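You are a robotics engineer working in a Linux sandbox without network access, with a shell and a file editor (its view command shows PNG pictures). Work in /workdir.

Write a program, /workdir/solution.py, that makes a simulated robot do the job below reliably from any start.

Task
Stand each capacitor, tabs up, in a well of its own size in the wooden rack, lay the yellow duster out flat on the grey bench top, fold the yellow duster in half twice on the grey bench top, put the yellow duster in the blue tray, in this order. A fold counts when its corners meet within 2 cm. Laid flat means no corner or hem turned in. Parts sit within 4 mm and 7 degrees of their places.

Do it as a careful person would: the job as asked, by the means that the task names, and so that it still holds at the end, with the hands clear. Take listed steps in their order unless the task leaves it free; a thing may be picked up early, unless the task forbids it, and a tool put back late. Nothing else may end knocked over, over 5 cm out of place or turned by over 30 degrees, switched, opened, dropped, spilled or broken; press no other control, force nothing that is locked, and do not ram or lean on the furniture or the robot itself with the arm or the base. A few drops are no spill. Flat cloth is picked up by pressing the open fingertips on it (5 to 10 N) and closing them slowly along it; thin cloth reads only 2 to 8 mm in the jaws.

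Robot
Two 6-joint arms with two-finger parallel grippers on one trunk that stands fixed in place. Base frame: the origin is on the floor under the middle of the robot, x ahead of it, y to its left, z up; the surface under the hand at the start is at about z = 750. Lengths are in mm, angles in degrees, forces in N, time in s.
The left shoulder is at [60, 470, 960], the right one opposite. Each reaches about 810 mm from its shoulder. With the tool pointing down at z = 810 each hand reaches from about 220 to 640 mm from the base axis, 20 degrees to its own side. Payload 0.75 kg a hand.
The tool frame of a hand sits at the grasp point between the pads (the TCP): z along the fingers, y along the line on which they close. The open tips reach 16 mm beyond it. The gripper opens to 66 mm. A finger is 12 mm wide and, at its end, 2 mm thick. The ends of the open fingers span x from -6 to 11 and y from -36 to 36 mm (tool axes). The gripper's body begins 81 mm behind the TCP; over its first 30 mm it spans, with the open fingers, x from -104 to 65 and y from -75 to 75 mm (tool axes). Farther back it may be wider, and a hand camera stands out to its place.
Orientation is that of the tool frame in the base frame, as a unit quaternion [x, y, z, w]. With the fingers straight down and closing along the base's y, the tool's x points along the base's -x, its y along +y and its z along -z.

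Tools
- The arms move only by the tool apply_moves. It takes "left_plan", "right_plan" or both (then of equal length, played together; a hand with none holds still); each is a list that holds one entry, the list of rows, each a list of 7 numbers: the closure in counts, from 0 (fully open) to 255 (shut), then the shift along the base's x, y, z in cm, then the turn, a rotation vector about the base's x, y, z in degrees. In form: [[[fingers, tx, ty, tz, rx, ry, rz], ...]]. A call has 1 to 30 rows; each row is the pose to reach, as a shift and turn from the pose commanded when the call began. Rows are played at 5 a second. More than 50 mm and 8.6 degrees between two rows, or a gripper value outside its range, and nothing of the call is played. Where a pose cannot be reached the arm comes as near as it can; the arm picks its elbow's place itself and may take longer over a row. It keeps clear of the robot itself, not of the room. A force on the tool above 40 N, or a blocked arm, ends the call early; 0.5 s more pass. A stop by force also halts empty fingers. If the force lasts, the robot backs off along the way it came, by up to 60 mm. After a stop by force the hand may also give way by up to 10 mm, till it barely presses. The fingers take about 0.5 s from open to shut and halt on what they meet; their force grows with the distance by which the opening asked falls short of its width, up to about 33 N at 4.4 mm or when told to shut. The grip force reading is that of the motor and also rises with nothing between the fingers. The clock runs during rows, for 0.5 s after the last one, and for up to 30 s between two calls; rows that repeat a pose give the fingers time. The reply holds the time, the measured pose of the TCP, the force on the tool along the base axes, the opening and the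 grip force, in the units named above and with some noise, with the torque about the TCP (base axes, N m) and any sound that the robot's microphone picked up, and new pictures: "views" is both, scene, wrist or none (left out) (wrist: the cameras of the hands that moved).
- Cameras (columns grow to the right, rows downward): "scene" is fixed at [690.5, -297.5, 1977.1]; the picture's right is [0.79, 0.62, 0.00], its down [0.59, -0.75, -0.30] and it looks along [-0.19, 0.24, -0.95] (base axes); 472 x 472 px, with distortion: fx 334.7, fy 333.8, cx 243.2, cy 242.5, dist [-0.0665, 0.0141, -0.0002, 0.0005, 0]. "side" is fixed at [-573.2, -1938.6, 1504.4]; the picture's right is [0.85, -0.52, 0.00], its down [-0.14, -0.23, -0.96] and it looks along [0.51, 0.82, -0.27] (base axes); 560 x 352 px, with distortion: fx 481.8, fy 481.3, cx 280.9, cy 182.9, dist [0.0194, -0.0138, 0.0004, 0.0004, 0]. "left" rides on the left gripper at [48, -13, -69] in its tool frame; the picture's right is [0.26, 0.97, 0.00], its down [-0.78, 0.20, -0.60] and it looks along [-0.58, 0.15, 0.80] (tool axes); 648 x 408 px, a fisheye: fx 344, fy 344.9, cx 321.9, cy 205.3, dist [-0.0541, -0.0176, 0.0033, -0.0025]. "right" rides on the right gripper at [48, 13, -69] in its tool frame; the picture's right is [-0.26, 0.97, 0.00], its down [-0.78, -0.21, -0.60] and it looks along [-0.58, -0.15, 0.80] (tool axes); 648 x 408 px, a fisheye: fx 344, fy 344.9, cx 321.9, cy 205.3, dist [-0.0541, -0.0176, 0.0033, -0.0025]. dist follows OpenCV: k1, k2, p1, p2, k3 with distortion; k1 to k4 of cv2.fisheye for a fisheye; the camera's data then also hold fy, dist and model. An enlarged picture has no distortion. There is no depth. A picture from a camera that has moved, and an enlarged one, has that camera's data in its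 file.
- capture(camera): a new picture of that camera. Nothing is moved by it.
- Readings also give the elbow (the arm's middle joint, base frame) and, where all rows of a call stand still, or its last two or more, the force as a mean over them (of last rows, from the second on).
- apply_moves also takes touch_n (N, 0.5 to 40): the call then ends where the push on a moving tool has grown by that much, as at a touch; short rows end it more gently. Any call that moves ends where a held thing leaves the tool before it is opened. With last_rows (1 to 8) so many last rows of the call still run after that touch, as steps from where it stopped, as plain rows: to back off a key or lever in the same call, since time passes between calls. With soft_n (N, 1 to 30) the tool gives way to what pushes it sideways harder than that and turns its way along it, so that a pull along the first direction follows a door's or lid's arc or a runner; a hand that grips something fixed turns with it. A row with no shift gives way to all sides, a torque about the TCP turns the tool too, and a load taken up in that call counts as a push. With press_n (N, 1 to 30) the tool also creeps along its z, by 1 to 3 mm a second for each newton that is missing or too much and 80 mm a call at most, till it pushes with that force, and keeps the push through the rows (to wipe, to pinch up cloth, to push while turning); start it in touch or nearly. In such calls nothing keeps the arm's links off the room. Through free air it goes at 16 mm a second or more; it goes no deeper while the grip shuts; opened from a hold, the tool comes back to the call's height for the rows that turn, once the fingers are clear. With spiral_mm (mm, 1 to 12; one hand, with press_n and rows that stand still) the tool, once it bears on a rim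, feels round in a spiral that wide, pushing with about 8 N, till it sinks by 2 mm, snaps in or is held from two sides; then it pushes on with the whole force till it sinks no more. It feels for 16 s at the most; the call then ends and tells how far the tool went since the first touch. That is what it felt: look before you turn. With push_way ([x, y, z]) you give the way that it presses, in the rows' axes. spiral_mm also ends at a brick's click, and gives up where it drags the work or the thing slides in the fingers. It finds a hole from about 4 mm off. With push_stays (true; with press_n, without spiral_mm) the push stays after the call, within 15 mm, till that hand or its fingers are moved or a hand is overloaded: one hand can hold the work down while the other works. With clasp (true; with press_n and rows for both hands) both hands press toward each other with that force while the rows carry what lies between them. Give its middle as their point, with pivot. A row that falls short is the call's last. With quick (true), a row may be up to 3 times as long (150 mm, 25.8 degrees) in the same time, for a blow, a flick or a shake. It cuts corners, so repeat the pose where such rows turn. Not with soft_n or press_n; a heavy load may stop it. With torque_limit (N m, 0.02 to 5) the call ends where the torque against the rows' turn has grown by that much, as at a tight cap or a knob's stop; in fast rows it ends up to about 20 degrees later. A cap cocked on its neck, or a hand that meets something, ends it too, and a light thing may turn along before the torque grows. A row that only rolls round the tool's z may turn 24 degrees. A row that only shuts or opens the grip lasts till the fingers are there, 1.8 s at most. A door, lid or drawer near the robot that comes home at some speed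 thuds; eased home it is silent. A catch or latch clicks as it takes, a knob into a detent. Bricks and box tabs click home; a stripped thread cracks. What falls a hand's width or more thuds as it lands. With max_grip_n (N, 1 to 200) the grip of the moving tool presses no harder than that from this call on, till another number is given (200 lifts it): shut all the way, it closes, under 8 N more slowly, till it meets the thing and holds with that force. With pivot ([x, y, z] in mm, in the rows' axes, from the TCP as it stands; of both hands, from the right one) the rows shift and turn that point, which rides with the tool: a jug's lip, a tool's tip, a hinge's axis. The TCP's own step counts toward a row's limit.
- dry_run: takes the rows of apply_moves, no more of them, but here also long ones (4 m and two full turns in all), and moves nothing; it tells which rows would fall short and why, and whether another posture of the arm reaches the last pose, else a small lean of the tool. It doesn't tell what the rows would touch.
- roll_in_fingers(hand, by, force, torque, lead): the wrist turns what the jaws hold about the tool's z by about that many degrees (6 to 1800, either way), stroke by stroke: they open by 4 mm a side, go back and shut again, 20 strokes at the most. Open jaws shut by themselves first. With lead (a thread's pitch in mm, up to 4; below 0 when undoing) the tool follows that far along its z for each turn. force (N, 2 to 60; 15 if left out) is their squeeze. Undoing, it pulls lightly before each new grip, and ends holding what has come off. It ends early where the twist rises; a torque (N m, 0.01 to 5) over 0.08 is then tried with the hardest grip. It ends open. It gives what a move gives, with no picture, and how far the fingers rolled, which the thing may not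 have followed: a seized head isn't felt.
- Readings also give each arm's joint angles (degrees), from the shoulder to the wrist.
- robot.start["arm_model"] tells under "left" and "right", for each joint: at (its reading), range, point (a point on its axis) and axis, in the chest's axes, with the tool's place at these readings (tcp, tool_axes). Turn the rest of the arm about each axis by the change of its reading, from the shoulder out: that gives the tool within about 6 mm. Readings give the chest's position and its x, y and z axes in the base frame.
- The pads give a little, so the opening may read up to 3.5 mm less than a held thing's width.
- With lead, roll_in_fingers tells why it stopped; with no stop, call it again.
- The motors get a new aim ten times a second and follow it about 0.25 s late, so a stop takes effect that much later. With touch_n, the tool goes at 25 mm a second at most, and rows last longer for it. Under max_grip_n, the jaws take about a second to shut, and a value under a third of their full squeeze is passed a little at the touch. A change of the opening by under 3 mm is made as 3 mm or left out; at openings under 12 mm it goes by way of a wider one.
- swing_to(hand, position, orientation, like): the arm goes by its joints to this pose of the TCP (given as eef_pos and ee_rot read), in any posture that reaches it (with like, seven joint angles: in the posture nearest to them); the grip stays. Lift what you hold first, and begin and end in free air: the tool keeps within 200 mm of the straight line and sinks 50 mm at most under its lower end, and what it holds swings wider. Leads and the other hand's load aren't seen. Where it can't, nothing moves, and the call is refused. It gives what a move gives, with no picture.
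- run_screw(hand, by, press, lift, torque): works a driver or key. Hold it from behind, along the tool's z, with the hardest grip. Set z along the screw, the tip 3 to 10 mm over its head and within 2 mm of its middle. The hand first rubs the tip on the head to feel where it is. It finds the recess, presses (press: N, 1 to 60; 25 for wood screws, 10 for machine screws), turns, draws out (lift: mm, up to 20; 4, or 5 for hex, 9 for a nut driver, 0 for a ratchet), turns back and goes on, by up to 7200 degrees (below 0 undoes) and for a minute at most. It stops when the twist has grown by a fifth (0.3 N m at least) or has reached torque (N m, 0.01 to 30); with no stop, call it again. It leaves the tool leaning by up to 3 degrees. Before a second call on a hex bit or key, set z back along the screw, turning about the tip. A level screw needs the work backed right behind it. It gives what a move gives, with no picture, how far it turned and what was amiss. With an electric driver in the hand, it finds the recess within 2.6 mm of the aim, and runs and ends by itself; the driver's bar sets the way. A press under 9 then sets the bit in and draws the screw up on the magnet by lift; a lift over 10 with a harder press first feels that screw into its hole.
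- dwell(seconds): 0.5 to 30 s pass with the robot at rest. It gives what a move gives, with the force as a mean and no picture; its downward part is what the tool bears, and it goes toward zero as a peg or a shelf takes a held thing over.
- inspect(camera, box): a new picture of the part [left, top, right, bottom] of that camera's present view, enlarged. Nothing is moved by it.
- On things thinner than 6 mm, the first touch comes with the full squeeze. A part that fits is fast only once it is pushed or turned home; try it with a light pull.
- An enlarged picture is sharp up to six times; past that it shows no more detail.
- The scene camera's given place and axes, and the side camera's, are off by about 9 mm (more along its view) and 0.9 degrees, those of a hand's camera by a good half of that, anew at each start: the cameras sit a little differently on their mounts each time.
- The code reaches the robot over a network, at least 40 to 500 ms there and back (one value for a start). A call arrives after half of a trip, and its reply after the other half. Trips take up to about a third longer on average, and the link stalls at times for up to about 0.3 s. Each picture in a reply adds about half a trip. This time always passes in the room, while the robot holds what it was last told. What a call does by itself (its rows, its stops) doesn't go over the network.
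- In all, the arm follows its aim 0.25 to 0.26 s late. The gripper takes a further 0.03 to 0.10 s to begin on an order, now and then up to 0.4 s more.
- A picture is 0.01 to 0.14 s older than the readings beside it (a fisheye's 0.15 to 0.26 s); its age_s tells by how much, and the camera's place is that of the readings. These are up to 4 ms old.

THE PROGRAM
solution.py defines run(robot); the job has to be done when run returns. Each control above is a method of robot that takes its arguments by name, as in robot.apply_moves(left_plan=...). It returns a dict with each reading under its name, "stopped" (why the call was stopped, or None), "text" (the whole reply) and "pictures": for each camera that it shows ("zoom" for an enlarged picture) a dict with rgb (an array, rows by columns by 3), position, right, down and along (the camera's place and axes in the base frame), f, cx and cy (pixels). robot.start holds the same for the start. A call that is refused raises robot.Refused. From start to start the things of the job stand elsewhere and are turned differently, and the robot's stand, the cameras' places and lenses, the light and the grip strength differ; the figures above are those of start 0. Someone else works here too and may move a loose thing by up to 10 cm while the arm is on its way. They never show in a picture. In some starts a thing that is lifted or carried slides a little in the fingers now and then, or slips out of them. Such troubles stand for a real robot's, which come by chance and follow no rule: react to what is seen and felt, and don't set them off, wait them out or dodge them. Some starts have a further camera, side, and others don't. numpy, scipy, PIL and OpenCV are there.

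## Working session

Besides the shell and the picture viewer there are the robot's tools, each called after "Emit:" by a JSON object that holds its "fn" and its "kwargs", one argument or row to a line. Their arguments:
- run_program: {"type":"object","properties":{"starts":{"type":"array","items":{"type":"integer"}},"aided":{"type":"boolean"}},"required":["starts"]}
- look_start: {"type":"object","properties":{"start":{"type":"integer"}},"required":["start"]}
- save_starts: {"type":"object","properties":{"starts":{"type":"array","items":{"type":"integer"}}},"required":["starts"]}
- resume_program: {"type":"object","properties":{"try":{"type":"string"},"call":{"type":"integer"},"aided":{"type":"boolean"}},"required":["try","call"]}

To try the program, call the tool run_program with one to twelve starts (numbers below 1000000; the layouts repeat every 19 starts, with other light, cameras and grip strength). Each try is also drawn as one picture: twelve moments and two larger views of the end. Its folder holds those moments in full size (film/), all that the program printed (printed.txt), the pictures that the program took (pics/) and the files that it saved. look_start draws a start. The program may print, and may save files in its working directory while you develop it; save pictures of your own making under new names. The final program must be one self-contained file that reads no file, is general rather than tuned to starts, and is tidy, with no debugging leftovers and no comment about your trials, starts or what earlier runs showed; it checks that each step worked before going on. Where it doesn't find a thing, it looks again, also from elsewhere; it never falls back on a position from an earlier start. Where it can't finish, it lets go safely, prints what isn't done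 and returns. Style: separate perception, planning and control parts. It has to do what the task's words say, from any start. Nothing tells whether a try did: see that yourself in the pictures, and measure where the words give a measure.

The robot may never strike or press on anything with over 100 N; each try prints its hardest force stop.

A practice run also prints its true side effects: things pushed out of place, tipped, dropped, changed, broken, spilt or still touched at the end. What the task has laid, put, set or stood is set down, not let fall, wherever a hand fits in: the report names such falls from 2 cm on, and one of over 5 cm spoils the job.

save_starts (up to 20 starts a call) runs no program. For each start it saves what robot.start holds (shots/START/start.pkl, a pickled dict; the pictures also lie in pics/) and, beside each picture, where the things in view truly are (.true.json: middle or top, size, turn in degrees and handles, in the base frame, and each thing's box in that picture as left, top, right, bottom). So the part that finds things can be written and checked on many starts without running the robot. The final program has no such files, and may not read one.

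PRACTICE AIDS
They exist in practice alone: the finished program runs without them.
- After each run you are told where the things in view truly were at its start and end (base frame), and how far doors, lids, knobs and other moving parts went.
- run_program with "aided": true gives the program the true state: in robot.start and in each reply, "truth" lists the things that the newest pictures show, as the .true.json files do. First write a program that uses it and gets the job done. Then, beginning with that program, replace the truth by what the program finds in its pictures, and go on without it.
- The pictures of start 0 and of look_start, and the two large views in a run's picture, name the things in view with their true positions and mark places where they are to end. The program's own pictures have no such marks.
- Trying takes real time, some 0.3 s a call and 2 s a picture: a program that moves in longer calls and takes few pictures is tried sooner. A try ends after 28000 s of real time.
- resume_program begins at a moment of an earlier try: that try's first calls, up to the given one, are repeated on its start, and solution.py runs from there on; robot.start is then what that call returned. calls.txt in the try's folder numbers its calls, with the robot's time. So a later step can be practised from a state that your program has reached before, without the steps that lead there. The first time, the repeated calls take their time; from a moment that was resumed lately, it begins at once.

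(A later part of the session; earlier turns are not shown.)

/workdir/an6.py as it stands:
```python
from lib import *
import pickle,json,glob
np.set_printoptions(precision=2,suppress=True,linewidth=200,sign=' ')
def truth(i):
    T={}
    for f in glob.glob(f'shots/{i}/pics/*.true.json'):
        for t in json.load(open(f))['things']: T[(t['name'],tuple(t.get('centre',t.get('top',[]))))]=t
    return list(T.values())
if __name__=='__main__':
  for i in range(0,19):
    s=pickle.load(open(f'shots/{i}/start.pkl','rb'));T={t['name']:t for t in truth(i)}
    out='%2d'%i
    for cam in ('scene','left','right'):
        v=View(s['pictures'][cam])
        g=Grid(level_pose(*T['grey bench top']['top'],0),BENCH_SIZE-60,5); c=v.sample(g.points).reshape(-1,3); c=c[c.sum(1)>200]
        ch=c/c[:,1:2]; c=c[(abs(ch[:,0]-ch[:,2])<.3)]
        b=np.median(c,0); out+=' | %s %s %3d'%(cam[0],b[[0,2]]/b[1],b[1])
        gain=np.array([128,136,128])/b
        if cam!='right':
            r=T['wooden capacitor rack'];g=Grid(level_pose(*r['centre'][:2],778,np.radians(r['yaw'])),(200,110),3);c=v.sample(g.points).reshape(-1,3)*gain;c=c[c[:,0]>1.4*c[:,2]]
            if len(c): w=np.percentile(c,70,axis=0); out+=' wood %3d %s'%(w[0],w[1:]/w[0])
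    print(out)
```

```bash
cd /workdir && cat src/g_planning.py; cat dev_common.py dev_m0.py dev_m1.py; cat build.py
```

```text
# ======================================================================================================
# Planning: what is in the way, and poses that keep clear of it
# ======================================================================================================

STAND_FRONT, STAND_TOP_Z = 178.0, 832.0      # the robot's own stand


def box_surface(low, high, spacing):
    axes = [np.linspace(a, b, int((b - a) / spacing) + 2) for a, b in zip(low, high)]
    points = np.stack(np.meshgrid(*axes), -1).reshape(-1, 3)
    return points[np.any(np.isclose(points, low) | np.isclose(points, high), 1)]


def finger_points(opening):
    """Points on the two fingers, in the tool frame."""
    depth, across, face, side = (part.ravel() for part in np.meshgrid(
        [16, 8, 0, -10, -20, -32, -45, -60], np.linspace(-1, 1, 5), [0, 1], [-1, 1]))
    width, thickness = np.interp(depth, (-45, 16), (23, 7)), np.interp(depth, (-45, 16), (18, 3))
    return np.stack([2 + across * width, side * (opening / 2 + face * thickness), depth], 1)


HAND_BODY = np.vstack([box_surface(low, high, 18) for low, high in (
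    ((-26, -76, -110), (26, 76, -64)), ((28, -34, -100), (68, 34, -55)),
    ((-116, -25, -140), (-60, 25, -84)), ((-42, -42, -225), (42, 42, -110)))])


def hand_points(opening):
    return np.vstack([finger_points(opening), HAND_BODY])


def distance_to_block(points, top, size, wall=np.inf):
    """From a block that stands on the bench, or from its walls; `top` is the pose of the middle of its upper face."""
    local = carry(inverse(top), points)
    across = outside(np.abs(local[:, :2]) - size[:2] / 2)
    return outside(np.c_[np.maximum(across, -wall - across), local[:, 2]])


@dataclass
class Room:
    """What is known of the things on the bench."""
    bench: np.ndarray = None
    card: np.ndarray = None
    tray: np.ndarray = None
    rack: np.ndarray = None
    capacitors: list = field(default_factory=list)
    tray_wall: float = np.inf                # the tray counts as solid unless a hand is meant to go into it

    @property
    def wall(self):
        return self.bench[1, 3] + BENCH_SIZE[1] / 2 + WALL_GAP

    def well_floor(self, well):
        return carry(self.rack, WELLS[well][1]) - WELL_DEPTH * UP

    def free_wells(self, kind):
        taken = [each.well for each in self.capacitors]
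        return [well for well, (size, _) in enumerate(WELLS) if size == kind and well not in taken]

    def loose_capacitors(self):
        return [each for each in self.capacitors if each.well is None]

    def place_rack(self, pose):
        self.rack = pose
        for each in self.capacitors:
            if each.well is not None:
                each.pose = make_pose(self.well_floor(each.well))

    def with_open_tray(self):
        return replace(self, tray_wall=10.0)

    def in_tray(self, points, margin=0.0):
        return within(carry(inverse(self.tray), points), TRAY_SIZE, -margin)

    def open_bench(self, points):
        """Which points lie on the bench, but not under the rack or the card."""
        return (within(carry(inverse(self.bench), points), BENCH_SIZE, 5) & (self.furniture_gaps(points) > WALL_GAP - 5)
                & ~within(carry(inverse(self.rack), points), RACK_SIZE, 5))

    def furniture_gaps(self, points):
        """Each point's distance from the wall, the robot's stand and the instruction card."""
        gaps = np.minimum(self.wall - points[:, 1], outside(np.c_[points[:, 0] - STAND_FRONT, points[:, 2] - STAND_TOP_Z]))
        if self.card is not None:
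            local = carry(inverse(self.card), points)
            front = local @ unit((-CARD_SIZE[2], 0, CARD_RIDGE))
            gaps = np.minimum(gaps, outside(np.c_[front, np.abs(local[:, 1]) - CARD_SIZE[1] / 2]))
        return gaps

    def thing_gaps(self, points, spared=()):
        """Each point's distance from the rack, the tray and the capacitors, but for those `spared`."""
        gaps = [distance_to_block(points, *block) for block in ((self.rack, RACK_SIZE), (self.tray, TRAY_SIZE, self.tray_wall))
                if block[0] is not None]
        gaps += [each.distances(points) for each in self.capacitors if each not in spared]
        return np.min(gaps + [np.full(len(points), np.inf)], 0)

    def clearance(self, pose, opening=FULL_OPENING, spared=()):
        """How near a hand comes to anything; the furniture's place is less sure, so it counts as nearer."""
        points = carry(pose, hand_points(opening))
        return min(self.furniture_gaps(points).min() - 8, self.thing_gaps(points, spared).min(),
                   carry(pose, HAND_BODY)[:, 2].min() - BENCH_Z)


def ease_of(model, pose):
    """How many degrees the arm is from a limit, from full stretch or from a straight wrist at this pose."""
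    joints = model.joints_for(pose)
    if joints is None:
        return -1.0
    return float(np.degrees(min(model.chain.margin(joints), joints[2] - np.radians(12), joints[4] - np.radians(6))))


def viewing_pose(model, target, axes, distance, ahead=14.0):
    """The pose from which the hand's camera sees `target` so many degrees ahead of the fingers' direction."""
    way = np.array([-np.sin(np.radians(ahead)), 0.0, np.cos(np.radians(ahead))])
    return make_pose(target - axes @ (model.seat[:3, 3] * (1, 0, 1) + distance * way), axes)


# Yaw, lean, roll, the camera's distance, and how far ahead of the fingers the rack appears.
SURVEY_STAGES = (
    ('left', ((-25, -3, 0, 420, 42), (0, -5, 0, 420, 42), (30, -3, 0, 420, 42), (65, 10, 0, 390, 38))),
    ('left', ((35, 25, 10, 290, 14), (30, 5, -22, 270, 14), (0, 3, 0, 270, 14), (-30, 5, 18, 270, 14), (-15, 28, 0, 290, 14),
              (5, 12, 0, 290, 30))),
    ('right', ((65, 25, 0, 470, 30), (85, 10, 0, 480, 42), (45, 22, 22, 480, 36), (70, 32, -20, 560, 34),
               (100, 22, 15, 600, 44), (60, 18, 25, 640, 48), (80, 38, 0, 600, 28), (78, 12, -12, 700, 52))))
SURVEY_FLOOR_Z = 895.0


def survey_poses(room, model, ways):
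    """Varied poses from which a hand's camera sees the rack."""
    poses = []
    for yaw, lean, roll, distance, ahead in ways:
        for more in itertools.product((0, 40, 80, 120), (0, 10, 20), (0, 20)):
            pose = viewing_pose(model, room.rack[:3, 3], tool_axes(yaw + more[2], lean + more[1], roll), distance + more[0], ahead)
            pose = lifted(pose, max(0.0, SURVEY_FLOOR_Z - pose[2, 3]))
            if ease_of(model, pose) > 8 and room.clearance(pose) > 30:
                poses.append(pose)
                break
    return poses


def resting_pose(side):
    return make_pose((260, 500, 1040) if side == 'left' else (280, -440, 1020), tool_axes())


def arm_solids(model, joints):
    """Point sets whose hulls hold the arm."""
    _, _, (_, shoulder, elbow, _, wrist, _) = model.chain.forward(joints)
    ball = 42 * unit(box_surface((-1, -1, -1), (1, 1, 1), 1.5))
    tool = model.tool(joints)
    return [np.vstack([shoulder + ball, elbow + ball]), np.vstack([elbow + ball, wrist + ball]),
            carry(tool, HAND_BODY), carry(tool, finger_points(FULL_OPENING))]


def hidden_by_fingers(view, tool, opening):
    """Mask of what the hand's own fingers, and the lens's rim, hide in its camera's picture."""
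    pixels = np.stack(np.meshgrid(*map(np.arange, view.size)), -1)
    hidden = np.linalg.norm(pixels - view.centre, axis=-1) > (318 if view.model == 'fisheye' else np.inf)
    for side in (-1, 1):
        outline_of_finger = [(x, side * (opening / 2 + y), z) for z, xs, ys in ((17.5, (-5, 9), (-0.5, 4)), (-50, (-23, 27), (4, 34)))
                             for x in xs for y in ys]
        hidden |= view.covered_by(carry(tool, outline_of_finger))
    return hidden


GRIP_DEPTH = 14.0                            # of the pads, below a capacitor's lid
GRIP_ROOM, RELEASE_ROOM = 14.0, 8.0          # by how much the fingers open wider than a capacitor


def upright_hold(kind, lean):
    """The pose in the tool frame of an upright capacitor that is taken with this lean."""
    axes = tool_axes(0, lean)
    return inverse(make_pose((kind.height - GRIP_DEPTH) * UP - axes @ PAD, axes))


def hand_for(held, foot, yaw):
    """The hand's pose that stands a held capacitor on `foot`."""
    return level_pose(*foot, np.radians(yaw)) @ inverse(held)


def best_yaw(room, model, capacitor, held, foot, room_to_open):
    """The merit and the yaw of the best way to come down on `foot` with this hold; the yaw is None if there is no way."""
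    best, opening = (-np.inf, None), 2 * capacitor.kind.radius + room_to_open
    natural = np.degrees(bearing(foot - model.chain.shoulder)) / 2
    for yaw in sorted(np.arange(-120.0, 121.0, 10.0), key=lambda yaw: abs(yaw - natural)):
        pose, detour = hand_for(held, foot, yaw), 0.06 * abs(yaw - natural)
        if 9.0 - detour <= best[0]:
            break
        gap = min(room.clearance(lifted(pose, height), opening, (capacitor,)) for height in (0, 20, 45))
        if gap > 1.5:
            ease = min(ease_of(model, lifted(pose, height)) for height in (-5, 110))
            merit = min(gap, 9.0) - detour - 0.3 * max(0.0, 20 - ease)
            if ease > 4 and merit > best[0]:
                best = (merit, yaw)
    return best


def plan_transfer(room, model, capacitor, well):
    """Merit, lean and yaw for taking a capacitor such that it can be stood in this well; None if there is no way."""
    plans = []
    for lean in (0.0, 10.0, 20.0, 28.0, 36.0):
        held = upright_hold(capacitor.kind, lean)
        first, yaw = best_yaw(room, model, capacitor, held, capacitor.foot, GRIP_ROOM)
        second, _ = best_yaw(room, model, capacitor, held, room.well_floor(well), RELEASE_ROOM)
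        if np.isfinite(first + second):
            plans.append((first + second - 0.1 * lean, lean, yaw))
            if plans[-1][0] > 14:
                break
    return max(plans, default=None)


def next_transfer(room, model):
    """The capacitor to take next, its well, and the lean and yaw of the grip; those near the rack go first."""
    best = None
    for capacitor in sorted(room.loose_capacitors(), key=lambda each: flat_distance(each.foot, room.rack[:3, 3])):
        for well in room.free_wells(capacitor.kind):
            plan = plan_transfer(room, model, capacitor, well) if capacitor.upright else None
            if plan is not None:
                if best is None or plan[0] > best[0]:
                    best = (plan[0], capacitor, well, *plan[1:])
                break
        if best is not None and best[0] > 11:
            break
    return None if best is None else best[1:]


def free_spots(room, capacitor, near):
    """Places on the bench where a capacitor can stand with room round it, the nearest first."""
    front = room.bench[0, 3] - BENCH_SIZE[0] / 2
    spots = at_height(np.array(list(itertools.product(np.arange(front + 45, 560, 20), np.arange(280, room.wall - 90, 20)))), BENCH_Z)
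    spots = spots[np.minimum(room.thing_gaps(spots + 20 * UP, (capacitor,)), room.furniture_gaps(spots)) > capacitor.kind.radius + 25]
    return spots[np.argsort(flat_distance(spots, near))]


def scouting_poses(room, model, shift):
    """Poses from which the left hand's camera sees its half of the bench, and the rack from several sides."""
    poses, front = [], room.bench[0, 3] - BENCH_SIZE[0] / 2
    places = [((front + 25, room.wall - back), 0, -10) for back in (490, 330, 170)]
    places += [(room.rack[:2, 3] + offset, yaw, 0) for offset, yaw in (((-60, 90), -10), ((20, -10), 0), ((-70, -110), 15))]
    for place, yaw, lean in places:
        for back, more in ((0, 0), (40, 5), (80, 10), (120, 20), (170, 30)):
            x, y = np.asarray(place) + shift[:2] - (back, 0)
            pose = make_pose((max(x, 250), min(y, room.wall - 130), 985.0), tool_axes(yaw, lean + more))
            if ease_of(model, pose) > 8 and room.clearance(pose) > 25:
                poses.append(pose)
                break
    return poses


def least_gap(room, start, end, points, spared):
    """How near these points of the tool frame come to anything on the straight way between two poses."""
    count = int(np.linalg.norm(end[:3, 3] - start[:3, 3]) / 15) + 5
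    swept = np.vstack([carry(blend(start, end, share), points) for share in np.linspace(0, 1, count)])
    return min(room.thing_gaps(swept, spared).min(), room.furniture_gaps(swept).min() + 6)


def route_over(room, start, end, points, spared=(), floor=0.0):
    """Poses that lead up from `start`, across as low as is safe but not under `floor`, and down to `end`."""
    for height in max(min(start[2, 3], end[2, 3]), floor) + np.arange(0.0, 200.0, 12.0):
        first, second = (lifted(pose, max(0.0, height - pose[2, 3])) for pose in (start, end))
        if least_gap(room, first, second, points, spared) > 14:
            break
    return [first, second, end]
import pickle, time, os
np.set_printoptions(precision=2,suppress=True,linewidth=200,sign=' ')
class Spy:
    """Wraps the robot: keeps the newest truth and a log of calls."""
    def __init__(s,robot): s.r=robot; s.start=robot.start; s.Refused=robot.Refused; s.truth={}; s.before=0; s.log=[]; s.last=robot.start; s.t=0; s.note(robot.start)
    def note(s,r):
        for t in r.get('truth') or []:
            if 'capacitor' in t['name'] and 'rack' not in t['name']: continue
            s.truth[t['name']]=t
        if r.get('truth'): s.all=r['truth']
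        s.t=r.get('t',s.t)
    def __getattr__(s,name):
        f=getattr(s.r,name)
        def g(**kw):
            t=time.time(); r=f(**kw); s.note(r); s.last=r
            s.log.append((name,{k:v for k,v in kw.items()},{k:v for k,v in r.items() if k not in('pictures',)},time.time()-t))
            return r
        return g
def save_state(rig,name,**extra):
    r=rig.robot; rig.robot=None
    pickle.dump((rig.__dict__,extra),open(name,'wb')) ; rig.robot=r
def P(p,yaw=0,lean=0,roll=0): return make_pose(p,tool_axes(yaw,lean,roll))
def save_view(v,name): cv2.imwrite(name,np.clip(v.rgb,0,255).astype(np.uint8)[...,::-1])
class _U(pickle.Unpickler):
    def find_class(s,m,n): return globals()[n] if n in globals() and not m.startswith(('numpy','builtins','copyreg','scipy')) else super().find_class(m,n)
class _P(pickle.Pickler):
    def reducer_override(s,o):
        if isinstance(o,type) and globals().get(o.__name__) is o and o.__module__==__name__: return (eval,('__import__("builtins").KLASS["%s"]'%o.__name__,))
        return NotImplemented
import builtins; builtins.KLASS=globals()
def dump(o,name): _P(open(name,'wb')).dump(o)
def load(name): return pickle.load(open(name,'rb'))
def save_state(rig,name,**extra):
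    spy=rig.robot; d=dict(rig.__dict__); d.pop('robot')
    n=getattr(spy,'before',0)+len(spy.log); dump((d,extra,n),name+'.pkl'); print('STATE',name,'call',n,'t',spy.t,'real',round(sum(l[3] for l in spy.log)))
def load_state(robot,name):
    d,extra,n=load(name); rig=Rig.__new__(Rig); rig.__dict__.update(d)
    if robot is not None: rig.robot=Spy(robot); rig.robot.before=n
    return rig,extra
_LOG=[None]
def print(*a,**k):
    if __name__ in('__main__','off') and not os.path.exists('solution.py') or os.getcwd()=='/workdir': return builtins.print(*a,**k)
    if _LOG[0] is None: _LOG[0]=open('log.txt','w')
    builtins.print(*a,**k,file=_LOG[0],flush=True)
FMT={}
def trace(*names):
    for n in names:
        def mk(f,n):
            def g(*a,**k):
                try: r=f(*a,**k)
                except Trouble as e:
                    print(' ',n,'TROUBLE',e,'call',SPY.before+len(SPY.log),'t',SPY.t); raise
                print(' ',n,'call',SPY.before+len(SPY.log),'t',SPY.t,FMT.get(n,lambda r,a:'')(r,a)); return r
            return g
        globals()[n]=mk(globals()[n],n)
def begin(robot,path):
    global SPY,rig,room,L,R,E
    rig,E=load_state(robot,'/workdir/runs/'+path+'.pkl'); SPY=rig.robot; room=E['room']; L,R=rig.arms
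    for a in rig.arms: a.guessed=getattr(a,'guessed',False)
    return rig
def gauge():
    if 'T' not in E:
        rig.overview(); rk=SPY.truth['wooden capacitor rack']; tr=SPY.truth['blue tray']
        a=np.array(rk['centre'][:2])-tr['centre'][:2]; b=room.rack[:2,3]-room.tray[:2,3]
        dy=bearing(b)-bearing(a); E['T']=level_pose(*room.rack[:2,3],0,dy)@inverse(level_pose(*rk['centre'][:2],0,0)); print('gauge',pose_change(E['T']))
    return E['T']
def tc(new=False):
    if new: SPY.capture(camera='scene')
    return carry(E['T'],np.array(SPY.truth['yellow duster']['own_corners']))
def I(x): return np.round(np.asarray(x,float)).astype(int).tolist()
def hands(): return f"L{I(L.tip)} {L.opening} R{I(R.tip)} {R.opening}"
def save(name): save_state(rig,name,**E)
def snap(tag):
    near,mid=lane(room); rig.overview(at_height(np.array([near+190,mid])+circle(290,8)[0][:,:2],750.)); print('   *',tag,'call',SPY.before+len(SPY.log),I(tc()),hands())
def tstr(t): return None if t is None else f"{t.arm.side} {I(t.point[:2])} yaw {t.yaw:.0f} lean {t.lean:.0f}"
FMT.update(look_at_duster=lambda r,a:f"area {r.area/1e3:.1f} frame {I(r.frame()[1])} "+' '.join(f"{I(c.point[:2])}/{c.likeness:.2f}/{c.blunt:.0f}" for c in r.corners())+f" truth {I(tc())} spread {spread(tc())}",
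  first_touch=lambda r,a:tstr(r),apex_touch=lambda r,a:tstr(r),far_corner_touches=lambda r,a:r and [tstr(t) for t in r],
  lowest_grips=lambda r,a:[(I(p),y) for p,y in r],lowest_tip=lambda r,a:f"{I(r)} truth {I(tc()[tc()[:,2].argmin()])}",
  first_fold_touches=lambda r,a:[tstr(t) for t in r],second_fold_touches=lambda r,a:[tstr(t) for t in r],crease_touches=lambda r,a:tstr(r[0]),lies_flat=lambda r,a:r,lies_halved=lambda r,a:r,lies_quartered=lambda r,a:r,
  aim=lambda r,a:(r,[tstr(t) for t in a[1]]),follow_furniture=lambda r,a:(I(a[1].tray[:2,3]),I(a[1].rack[:2,3])))
for n in 'pinch_up hang_up take_lowest_corner hold_level raise_edge lay_away put_down open_pleats drag'.split(): FMT[n]=lambda r,a:hands()
_drift=Footprint.drift
def drift(s,*a):
    k=cv2.minMaxLoc; got=[]
    def m(c): got.append(k(c)[0]); return k(c)
    cv2.minMaxLoc=m
    try: r=_drift(s,*a)
    finally: cv2.minMaxLoc=k
    print('    drift',r,'cost %.3f'%got[0]); return r
Footprint.drift=drift
trace(*[n for n in FMT if n in globals()])

def spread(c): return round(max(np.linalg.norm(a-b) for a in c for b in c))
def hs(tag,ref=None):
    c=tc(True); t=np.zeros(3) if ref is None else ref.tip; d=c-t
    print('   #',tag,'x',I(d[:,0]),'y',I(d[:,1]),'z',I(d[:,2]),'spread',spread(c),L.opening,R.opening,'top',SPY.truth['yellow duster'].get('top',''))

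def after(n,fn):
    f=globals()[n]
    def g(*a,**k):
        r=f(*a,**k); fn(n,r,a); return r
    globals()[n]=g
NSAVE=[0]
def keep(n,r,a): NSAVE[0]+=1; save(f'{NSAVE[0]:02d}_{n}')
for n in ('lay_out_flat','fold_away','fold_rightward','take_by_short_edge'): after(n,keep)

class Stop(BaseException): pass
_print=print; NT=[0,2]
def print(*a,**k):
    _print(*a,**k)
    if str(a[0]).startswith(('Taking','Laying')):
        NT[0]+=1
        if NT[0]>=NT[1]: raise Stop()
def run(robot):
    begin(robot,'012_start13/racked'); gauge()
    for n in ('hold_level','raise_edge'): after(n,lambda n,r,a:snap(n))
    try: fold_and_stow(rig,room)
    except (Trouble,Stop) as e: print('GAVE UP',e)
    hs('END')
import glob,sys
s=''.join(open(f).read() for f in sorted(glob.glob('/workdir/src/*.py')))
open('/workdir/lib.py','w').write(s)
if len(sys.argv)>1:
    if sys.argv[1]=='lib': sys.exit()
    s+='\n'+open('/workdir/dev_common.py').read()+''.join('\n'+open(f).read() for f in sys.argv[1:])
open('/workdir/solution.py','w').write(s.rstrip()+'\n')
```

```bash
cd /workdir && cat src/e_duster.py; cat dev_m7.py; cat off.py; cat an41.py
```

```text
# ======================================================================================================
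# Perception: the duster
# ======================================================================================================

def stripe_colour(rgb):
    return ramp(-shares(rgb)[0], -0.8, -0.6)


def cloth_pattern(rgb):
    return np.stack([cloth_colour(rgb), cloth_colour(rgb) * stripe_colour(rgb)], -1)


@dataclass(eq=False)
class Corner:
    """A corner of the duster's outline."""
    point: np.ndarray
    sides: np.ndarray                        # the two directions that lead away from it
    likeness: float                          # of the pattern to that at a true corner
    blunt: float                             # how much of its tip is missing

    @property
    def inward(self):
        return unit(self.sides.sum(0))

    @property
    def true(self):
        return self.likeness > 0.6


class Footprint:
    """The duster as it lies on a level, from pictures and their masks; each picture fills in what those before it hide."""

    def __init__(self, pictures, grid):
        self.grid, self.seen = grid, np.zeros(grid.points.shape[:2], bool)
        self.rgb = np.full(grid.points.shape, GREY, np.float32)
        for view, hidden in pictures:
            new = (view.sample(grid.points, ~hidden) > 0.99) & ~self.seen
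            self.rgb[new] = view.sample(grid.points, smooth(view.rgb, 0.5))[new]
            self.seen |= new
        cloth = cv2.morphologyEx((cloth_colour(self.rgb) > 0.5).astype(np.uint8), cv2.MORPH_OPEN, np.ones((3, 3)))
        contours = [each for each in cv2.findContours(cloth, cv2.RETR_EXTERNAL, cv2.CHAIN_APPROX_NONE)[0]
                    if cv2.contourArea(each) * grid.step ** 2 > 600 and self._yellow_within(each)]
        self.cloth = cv2.drawContours(np.zeros_like(cloth), contours, -1, 1, cv2.FILLED) > 0
        self.outlines = [grid.point(each[:, 0]) for each in contours]

    def _yellow_within(self, contour):
        inside = cv2.drawContours(np.zeros(self.seen.shape, np.uint8), [contour], -1, 1, cv2.FILLED) > 0
        return np.mean(blueness(self.rgb[inside]) < -0.42) > 0.2

    @property
    def points(self):
        return self.grid.points[self.cloth]

    @property
    def area(self):
        return self.cloth.sum() * self.grid.step ** 2

    def value(self, image, points):
        return values_at(image, self.grid.cell(points), 0.0)

    def depth(self):
        """How far each cell lies inside the outline."""
        return cv2.distanceTransform(self.cloth.astype(np.uint8), cv2.DIST_L2, 3) * self.grid.step

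    def unseen_border(self):
        """Points of the outline at which the duster may go on out of sight."""
        points = np.vstack(self.outlines + [np.zeros((0, 3))])
        return points[self.value(cv2.erode(self.seen.astype(np.uint8), np.ones((5, 5)), borderValue=0), points) < 0.5]

    def _likeness(self, point, sides):
        u, v = np.meshgrid(np.arange(2.0, 64.0), np.arange(2.0, 64.0))
        points = point + u[..., None] * sides[0] + v[..., None] * sides[1]
        shown = self.value(self.cloth, points) > 0.99
        if shown.mean() < 0.6:
            return 0.0
        stripes = self.value(stripe_colour(self.rgb), points)[shown]
        patterns = [smooth(((u + a) % CHECK < STRIPE) | ((v + b) % CHECK < STRIPE), 2.0)[shown]
                    for a, b in itertools.product((0, STRIPE), repeat=2)]
        return max(unit(stripes - stripes.mean()) @ unit(pattern - pattern.mean()) for pattern in patterns)

    def _corner_at(self, line, index):
        reach = np.linalg.norm(line - line[index], axis=1)
        arms = []
        for way in (-1, 1):
            run = (index + way * np.arange(min(len(line), int(60 / self.grid.step)))) % len(line)
            run = run[:np.argmax(np.r_[reach[run], np.inf] > 32)]
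            points = line[run[reach[run] > 6]]
            if len(points) < 8:
                return None
            _, spread, axes = np.linalg.svd(points - points.mean(0), full_matrices=False)
            if spread[1] > 1.3 * np.sqrt(len(points)) or self.value(self.seen, points + 3 * unit(line[index] - line.mean(0))).mean() < 0.6:
                return None
            arms.append((points.mean(0), axes[0] * np.sign(axes[0] @ (points.mean(0) - line[index]))))
        (first, first_way), (second, second_way) = arms
        if abs(first_way @ second_way) > 0.45:
            return None
        sides = np.array([first_way, second_way])
        point = first + first_way * np.linalg.solve((sides * [[1], [-1]]).T[:2], (second - first)[:2])[0]
        blunt = flat_distance(line, point).min()
        if blunt > 9 or self.value(self.cloth, (point + 15 * sides.sum(0))[None])[0] < 0.5:
            return None
        return Corner(point, sides, self._likeness(point, sides), blunt)

    def corners(self):
        """The outline's square corners, the truest first."""
        found, span = [], int(20 / self.grid.step)
        for line in self.outlines:
            sharpness = np.sum(unit(np.roll(line, span, 0) - line) * unit(np.roll(line, -span, 0) - line), 1)
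            for index in np.argsort(-sharpness):
                if sharpness[index] < -0.6:
                    break
                if sharpness[index] >= sharpness.take(np.arange(index - span // 2, index + span // 2), mode='wrap').max():
                    corner = self._corner_at(line, index)
                    if corner is not None and all(flat_distance(corner.point, other.point) > 10 for other in found):
                        found.append(corner)
        return sorted(found, key=lambda corner: -corner.likeness)

    def rectangle(self, size, tolerance):
        """Four points round the outline, if that is a whole rectangle of this size, its long side first; else None."""
        corners = [corner.point for corner in self.corners() if corner.blunt < 0.55 * tolerance]
        for points in itertools.combinations(corners, 4):
            points = np.array(sorted(points, key=lambda point: bearing(point - np.mean(points, 0))))
            points = np.roll(points, int(flat_distance(points[0], points[1]) < flat_distance(points[1], points[2])), 0)
            lengths = flat_distance(points, np.roll(points, -1, 0))
            sides = outline(points, 4, 0)[0]
            if (np.abs(lengths - np.tile(size, 2)).max() < tolerance
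                    and cKDTree(np.vstack(self.outlines)).query(sides)[0].max() < tolerance):
                return points
        return None

    def frame(self):
        """The pose and the size of the least rectangle round the duster; its x is the side that points most ahead."""
        (x, y), size, angle = cv2.minAreaRect(self.points[:, :2].astype(np.float32))
        pose = level_pose(x, y, self.grid.pose[2, 3], wrapped(np.radians(angle), np.pi / 2))
        return pose, np.ptp(carry(inverse(pose), self.points), axis=0)[:2]

    def chord(self, point, way):
        """The two points at which the line through `point` leaves the duster, the one behind first."""
        strip = Grid(level_pose(*point, bearing(way)), (900, 16), 1.0)
        along = strip.local[0, self.value(self.cloth, strip.points).mean(0) > 0.5, 0]
        if len(along) == 0:
            raise Trouble('the duster is not whole in the picture')
        return point + np.outer(along[[0, -1]], way)

    def halving_points(self, way, insets):
        """The line that halves the duster across `way`: its points this far inside the right edge and the left one."""
        across = np.cross(UP, way)
        ends = self.chord(self.frame()[0][:3, 3], across)
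        return [self.chord(end + (inset + 10) * inward, way).mean(0) - 10 * inward
                for end, inset, inward in zip(ends, insets, (across, -across))]

    def follows(self, point, way):
        """How well the stripes round `point` run along and across `way`, from -1 to 1."""
        patch = Grid(level_pose(*point, bearing(way)), (70, 70), 1.0)
        across, along = np.gradient(smooth(self.value(stripe_colour(self.rgb), patch.points), 1.5))
        slopes = along + 1j * across
        return np.cos(np.angle(np.sum(slopes ** 4 / (np.abs(slopes) ** 2 + 1e-9))))

    def drift(self, view, hidden, point, window):
        """By how much a close view shows the duster shifted near `point`; None if it shows something else there."""
        near, wide = (Grid(make_pose(at_height(point, self.grid.pose[2, 3])), (size, size), 1.0) for size in (window, window + 30))
        shown = (view.sample(near.points, ~hidden) > 0.99).astype(np.float32)
        known = smooth(cloth_pattern(self.value(self.rgb, wide.points)), 1.2)
        seen = smooth(cloth_pattern(view.sample(near.points, smooth(view.rgb, 1.0))), 1.2)
        costs = cv2.matchTemplate(known, seen, cv2.TM_SQDIFF, mask=shown) / max(shown.sum(), 1.0)
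        cost, _, cell, _ = cv2.minMaxLoc(costs)
        shift = np.r_[wide.half - near.half - cell, 0.0]
        return shift if cost < 0.035 and np.abs(shift).max() < 14 else None


class Silhouette:
    """The duster that hangs from `top`, as a camera beside its lower end sees it."""

    def __init__(self, view, hidden, top):
        warmth = -blueness(smooth(view.rgb, 0.8))
        parts, _ = ndimage.label((warmth > np.clip(np.median(warmth), -0.05, 0.08) + 0.16) & ~hidden)
        self.origin, self.rays = view.position, view.rays(np.argwhere(parts)[:, ::-1])
        self.way = unit(at_height(top - self.origin, 0.0))
        self.left = np.cross(UP, self.way)
        aside, up = self._passing(top)
        labels, below = parts[parts > 0], (np.abs(aside) < 90) & (up > -400) & (up < 0)
        if below.sum() < 200:
            raise Trouble('the hanging duster is not in sight')
        self.rays = self.rays[labels == np.bincount(labels[below]).argmax()]

    def _passing(self, point):
        """How far to the left of `point`, and how far above it, each ray passes."""
        spots = self.origin - point + self.rays * (self.way @ (point - self.origin) / np.maximum(self.rays @ self.way, 0.05))[:, None]
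        return spots @ self.left, spots[:, 2]

    def tips(self, near):
        """The rays to the few lowest tips of the outline."""
        aside, up = self._passing(near)
        order = np.argsort(up)
        rim = order[np.unique(np.round(aside[order] / 3), return_index=True)[1]]
        tips = rim[up[rim] == ndimage.minimum_filter1d(up[rim], 9)]
        return self.rays[tips[np.argsort(up[tips])[:4]]]

    def section(self, point):
        """How far to the left of `point` the nearest part at its height begins and ends."""
        aside, up = self._passing(point)
        aside = np.sort(aside[np.abs(up) < np.abs(up).min() + 5])
        run = min(np.split(aside, np.flatnonzero(np.diff(aside) > 4) + 1), key=lambda run: np.abs(run).min())
        return run[[0, -1]]


def lowest_tip(silhouettes, top):
    """The lowest point on which several silhouettes agree."""
    origins = np.array([each.origin for each in silhouettes])
    tips = [crossing(origins, np.array(rays)) for rays in itertools.product(*(each.tips(top) for each in silhouettes))]
    return min(tips, key=lambda tip: tip[0][2] + 8 * max(0.0, tip[1] - 3) + 2 * max(0.0, flat_distance(tip[0], top) - 110))[0]


def place_above_tip(silhouettes, tip, height):
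    """A point of the hanging duster at this height, as near to its lowest tip as there is room for the fingers."""
    point, sides, asides = at_height(tip, height), np.array([each.left for each in silhouettes]), []
    for each in silhouettes:
        ends = each.section(point)
        asides.append(np.clip(np.clip(0, *ends) + np.array([-18, 18]), *ends).mean())
    return point + np.linalg.solve(sides.T @ sides + 0.1 * np.eye(3), sides.T @ asides)


def lies_flat(footprint):
    """Whether the duster lies open with its length ahead, and with no corner or hem turned in."""
    points = footprint.rectangle(DUSTER_SIZE, 10)
    return points is not None and abs(unit(points[1] - points[0])[0]) > 0.96


def has_size(footprint, least, most):
    size = footprint.frame()[1]
    return bool(np.all((size > least) & (size < most))) and footprint.area > 0.8 * np.prod(least)


def lies_halved(footprint):
    """A layer that lies askew makes the outline larger, and a hem that is turned in makes it smaller."""
    return has_size(footprint, DUSTER_SIZE / (2, 1) - 7, DUSTER_SIZE / (2, 1) + (18, 11))


def lies_quartered(footprint, play=0.0):
    return has_size(footprint, DUSTER_SIZE / 2 - 12 - play, DUSTER_SIZE / 2 + (22, 16) + play)
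def ticket():
    for i in range(100):
        try: os.close(os.open('/tmp/ticket_%d'%i,os.O_CREAT|os.O_EXCL)); return i
        except FileExistsError: pass
def hem(t):
    g=Grid(make_pose(at_height(t.point+(40,0,0),CLOTH_Z+2)),(170,150),1.0); f=Footprint([hand_view(rig,R)],g)
    return [f.chord(at_height(t.point+(0,dy,0),CLOTH_Z+2),AHEAD)[0][0] for dy in (-24,0,24)]
def zoom(a,tag=''):
    v=rig.look(a,carry(a.pose,TIP)+36*box_corners(np.array([2.,2]))+5*UP); save_view(v,f'z{SPY.before+len(SPY.log):04d}_{tag}.png')
def fold2(mode,depth,lift=25.):
    tl,tr=ts=aim_as_planned(rig,room,second_fold_touches,lies_halved); tr.point=tr.point+(depth-7.5)*heading(np.radians(tr.yaw))
    c=tc(); o=np.argsort(c[:,1]); print('HALVED',I(c[o]),'R at',I(tr.point),'centres',np.round((c[o[:2],1].mean()+c[o[2:],1].mean())/2,1))
    rise,lay=second_fold_routes(room,ts)
    if mode=='B': pinch_up(rig,ts,(11,9))
    elif mode=='P':
        press_on(rig,ts,(11,5)); gather(rig,[tl],11); print('   ',hands())
        carry_duster(rig,{L:[shifted(tl.pose(lift),(-6,0,0))]},40); print('   ',hands()); zoom(R,'p'); print('   cone',I((tc(True)-c)[o,:2]))
        slide_along(rig,[tr],[0]*2,9); gather(rig,[tr],9); carry_duster(rig,{L:[tl.pose(lift)],R:[tr.pose(15)]},30)
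    print('PINCH',mode,depth,hands(),'gather',I((tc(True)-c)[o,:2])); zoom(R,'d')
    carry_duster(rig,rise,110); hs('hang2',R); carry_duster(rig,lay,100); release(rig,*rig.arms)
def trial(*v):
    fold_away(rig,room); fold2(*v)
    try: draw_into_tray(rig,room)
    finally: hs('END')
def run(robot):
    k=ticket(); early=robot.start['t']<800
    begin(robot,'053_start13/dragged' if early else '080_start13/03_lay_out_flat'); gauge(); print('VARIANT',V[k%len(V)],'early',early)
    try: trial(*V[k%len(V)])
    except Trouble as t: print('TROUBLE',t)
V=[('P',10.)]
from lib import *
exec(open('/workdir/dev_common.py').read())
from an6 import truth
from mont import mont
def bgr(v): return np.clip(getattr(v,'rgb',v),0,255).astype(np.uint8)[...,::-1].copy()
def dots(im,v,pts,c=(0,0,255),s=1):
    for p in v.project(pts).reshape(-1,2): cv2.circle(im,(int(round((p[0]+.5)*s*8-4)),int(round((p[1]+.5)*s*8-4))),6,c,-1,cv2.LINE_AA,3)
import json,glob,sys
def pic(f):
    d=json.load(open(f[:-4]+'.json')); d['rgb']=cv2.imread(f)[...,::-1]; return d
class Run:
    def __init__(s,run,state='racked',frm=None):
        s.dir='runs/'+run; s.rig,s.E=load_state(None,f'runs/{frm or run}/{state}.pkl'); s.room=s.E['room']
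        s.files=sorted(glob.glob(s.dir+'/pics/*.png'),key=lambda f:int(f.split('/')[-1].split('_')[0]))
        s.calls=[l.split() for l in open(s.dir+'/calls.txt')]
        pc=[int(c[0]) for c in s.calls if c[-1] in('capture','inspect')]
        fs=[f for f in s.files if int(f.split('/')[-1].split('_')[0])>0]
        s.bycall=dict(zip(pc[-len(fs):],fs))
    def view(s,f,opening=66):
        if isinstance(f,int): f=s.bycall[f]
        v=View(pic(f)); nm=f.split('_')[-1][:-4]; rig=s.rig
        if nm=='side': return v
        if np.linalg.norm(v.position-rig.scene_given[:3,3])<5:
            v.rgb*=GREY/bench_colour(v,rig.scene_colour); v=v.placed(rig.scene_pose@inverse(rig.scene_given)@v.pose); v.hidden=np.zeros(v.rgb.shape[:2],bool); v.side='scene'; return v
        arm=getattr(rig,nm); v.rgb*=GREY/bench_colour(v,arm.bench_colour)
        q=arm.model.chain.direct(v.pose@inverse(arm.model.mount)); tool=arm.model.tool(q); v=v.placed(tool@arm.model.seat); v.tool=tool; v.hidden=hidden_by_fingers(v,tool,opening); v.side=nm
        return v
    def views(s,last,n): return [s.view(c) for c in sorted(c for c in s.bycall if c<=last)[-n:]]

def draw_fp(fp,cs=None,h=420):
    im=bgr(fp.rgb); im[~fp.seen]=(90,0,90)
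    for o in fp.outlines: cv2.polylines(im,[fp.grid.cell(o).round().astype(np.int32)],True,(255,0,0),1)
    for c in (fp.corners() if cs is None else cs):
        p=tuple(fp.grid.cell(c.point).round().astype(int).tolist())
        for s in c.sides: cv2.line(im,p,tuple(fp.grid.cell(c.point+30*s).round().astype(int).tolist()),(0,255,0) if c.true else (0,0,255),2)
    im=np.ascontiguousarray(im.transpose(1,0,2)[::-1,::-1]); k=h/im.shape[0]; H,W=im.shape[:2]; im=cv2.resize(im,None,fx=k,fy=k,interpolation=cv2.INTER_AREA)
    for c in (fp.corners() if cs is None else cs):
        x,y=fp.grid.cell(c.point); cv2.putText(im,'%.2f'%c.likeness,(int((W-y)*k)-15,int((H-x)*k)-5),0,.45,(255,255,255),1,cv2.LINE_AA)
    return im
def tile(ims,cols,out='v/a.png'):
    h=max(i.shape[0] for i in ims); w=max(i.shape[1] for i in ims); ims=[cv2.copyMakeBorder(i,0,h-i.shape[0]+2,0,w-i.shape[1]+2,0) for i in ims]
    while len(ims)%cols: ims.append(ims[0]*0)
    cv2.imwrite(out,np.vstack([np.hstack(ims[i:i+cols]) for i in range(0,len(ims),cols)]))
def scene_view(f,rig):
    v=View(pic(f)); v.rgb*=GREY/bench_colour(v,rig.scene_colour); return v.placed(rig.scene_pose@inverse(rig.scene_given)@v.pose)
# dry run of the cloth plans with a fake robot that follows perfectly
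from off import *
import lib
rig,E=load_state(None,'runs/012_start13/racked.pkl'); L,R=rig.arms
rooms=load('rooms.pkl')
class Fake(Rig):
    def know_command(s,a): pass
    def move(s,routes,speed=160,spin=36,free=True):
        arms=list(routes); timed=timed_rows([[a.pose]+list(routes[a]) for a in arms],speed,spin)
        tr=[a.joints_along(p) for a,p in zip(arms,timed)]
        s.t+=len(timed[0])*.2+.9
        for k in range(len(timed[0])):
            for a,t in zip(arms,tr): a.joints=t[k]
            for a in arms:
                c=s.room.clearance(a.pose,a.opening if a.closure<250 else 5)
                if c<s.worst[0]: s.worst=(round(c),s.tag,a.side,a.tip.round())
                pit=np.degrees(a.joints[4])
                if pit<s.pitch[0]: s.pitch=(round(pit),s.tag,a.side)
            g=hands_gap(L.pose,R.pose)
            if g<s.gap[0]: s.gap=(round(g),s.tag)
            if s.show and k%s.show==0: print('    ',s.tag,*[(a.tip.round(),a.pose[:3,2].round(2)) for a in s.arms],round(g))
    def press(s,routes,f,openings=None):
        for a in routes:
            a.joints=a.joints_along(routes[a])[-1]
            if openings is not None: o=np.max(openings[-1]); a.closure=closure_for(o); a.opening=max(2,o)
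        s.t+=2; return {'stopped':None}
    def grip(s,o,rows=1):
        for a in o: a.closure=closure_for(o[a]); a.opening=max(2,o[a])
rig.__class__=Fake; rig.show=0
def tag(t): rig.tag=t
def fake_view(rig,a):
    class V: position=(a.pose@a.model.seat)[:3,3]
    return V,None
lib.hand_view=fake_view
def rect(x,y,size,yaw=0):
    fp=Footprint.__new__(Footprint); fp.grid=Grid(make_pose((x,y,751.5)),(480,420),1.0)
    fp.cloth=within(carry(inverse(level_pose(x,y,0,np.radians(yaw))),fp.grid.points),np.array(size,float)); fp.drift=lambda *a:np.zeros(3); return fp
def start(room):
    rig.room=room; rig.worst=(99,); rig.gap=(999,); rig.pitch=(99,); rig.t=0
    for a in rig.arms: a.joints=a.model.joints_for(resting_pose(a.side)); a.closure=0; a.opening=66
def ts(t): return (t.arm.side[0],t.point[:2].round(),round(t.yaw),round(t.lean))
def dry(room,holder,keep=True,apex='near',PICK=1):
    start(room); near,mid=lane(room); dx=room.bench[0,3]-600
    tag('first'); t=any_touch(room,[holder],np.array([389+dx,125 if holder is L else 0,751.5]),40.)
    hover(rig,[t]); pinch_up(rig,[t],7); tag('hang'); hang_up(rig,room,holder); tag('low')
    class Sil:
        def __init__(s,v,h,top): s.origin=v.position; s.left=np.cross(UP,unit(at_height(top-s.origin,0))); s.p=top+(20,10,-462)
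        def tips(s,n): return unit(s.p-s.origin)[None]
        def section(s,p): return np.array([-1,1])*(20+PICK*s.left[1]*30)
    lib.Silhouette=Sil
    take_lowest_corner(rig,room,holder); print('   yaw',round(degrees_of(rig.other(holder).pose[:3,2])),end=' '); tag('diag')
    class FP:
        follows=lambda *a:0; drift=lambda *a:np.zeros(3)
        def corners(s):
            k=holder if apex=='near' else rig.other(holder); p=at_height(k.tip+(195,-k.sign*125,0),751.5); a=unit(at_height(k.tip-p,0))
            return [Corner(p,np.array([a,square_to(a,np.array([0,-k.sign,0.]))]),1,0)]
    lib.look_at_duster=lambda *a:FP()
    t,fp=lay_from_diagonal(rig,room,holder,holder if keep else None)
    tag('apex'); release(rig,t.arm)
    if not keep: release(rig,rig.other(t.arm)); stand_back(rig,rig.other(t.arm))
    aim(rig,[t],fp); pinch_up(rig,[t],7)
    if keep:
        lib.look_afresh=lambda *a:(stand_back(rig),rect(near+200,mid,DUSTER_SIZE))[1]
        tag('raise'); raise_edge(rig,room); tag('lay'); lay_away(rig,room); tag('back'); stand_back(rig)
    else: tag('down'); put_down(rig,room)
    return ts(t),rig.worst,rig.gap,rig.pitch,round(rig.t)
def folds(room,yaw=0):
    start(room); near,mid=lane(room); out=[]
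    def see(fp): lib.look_afresh=lambda *a:(stand_back(rig),fp)[1]; return fp
    lib.lies_flat=lambda fp:True; lib.TWO_LAYERS=0
    fp=see(rect(near+208,mid,DUSTER_SIZE,yaw)); out+=map(ts,first_fold_touches(room,rig.arms,fp))
    tag('f1'); fold_away(rig,room)
    fp=see(rect(372,mid,(198,298),yaw)); out+=map(ts,second_fold_touches(room,rig.arms,fp))
    tag('f2'); fold_rightward(rig,room)
    fps=[rect(372,mid+35,(200,150),yaw),rect(*room.tray[:2,3]+(0,90),(200,150),yaw),rect(*room.tray[:2,3]+(0,90),(200,150),yaw),rect(*room.tray[:2,3],(200,150),yaw)]
    lib.look_afresh=lambda *a:(stand_back(rig),fps.pop(0))[1]
    tag('tray'); rig.room=room.with_open_tray(); draw_into_tray(rig,room)
    return out,rig.worst,rig.gap,rig.pitch,round(rig.t)
if __name__=='__main__':
  if 'f' in sys.argv:
    for s in range(19):
        try: print(s,*folds(rooms[s]))
        except Trouble as e: print(s,'TROUBLE',rig.tag,e)
  else:
   for s,args in [(s,(L,)) for s in (13,1,11,15)]+[(s,a) for s in (1,11) for a in ((R,),(L,False,'far',-1),(L,False),(R,True,'near',-1))]:
    try: print(s,args[0].side,args[1:],*dry(rooms[s],*args))
    except Trouble as e: print(s,args[0].side,args[1:],'TROUBLE',rig.tag,e)
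```

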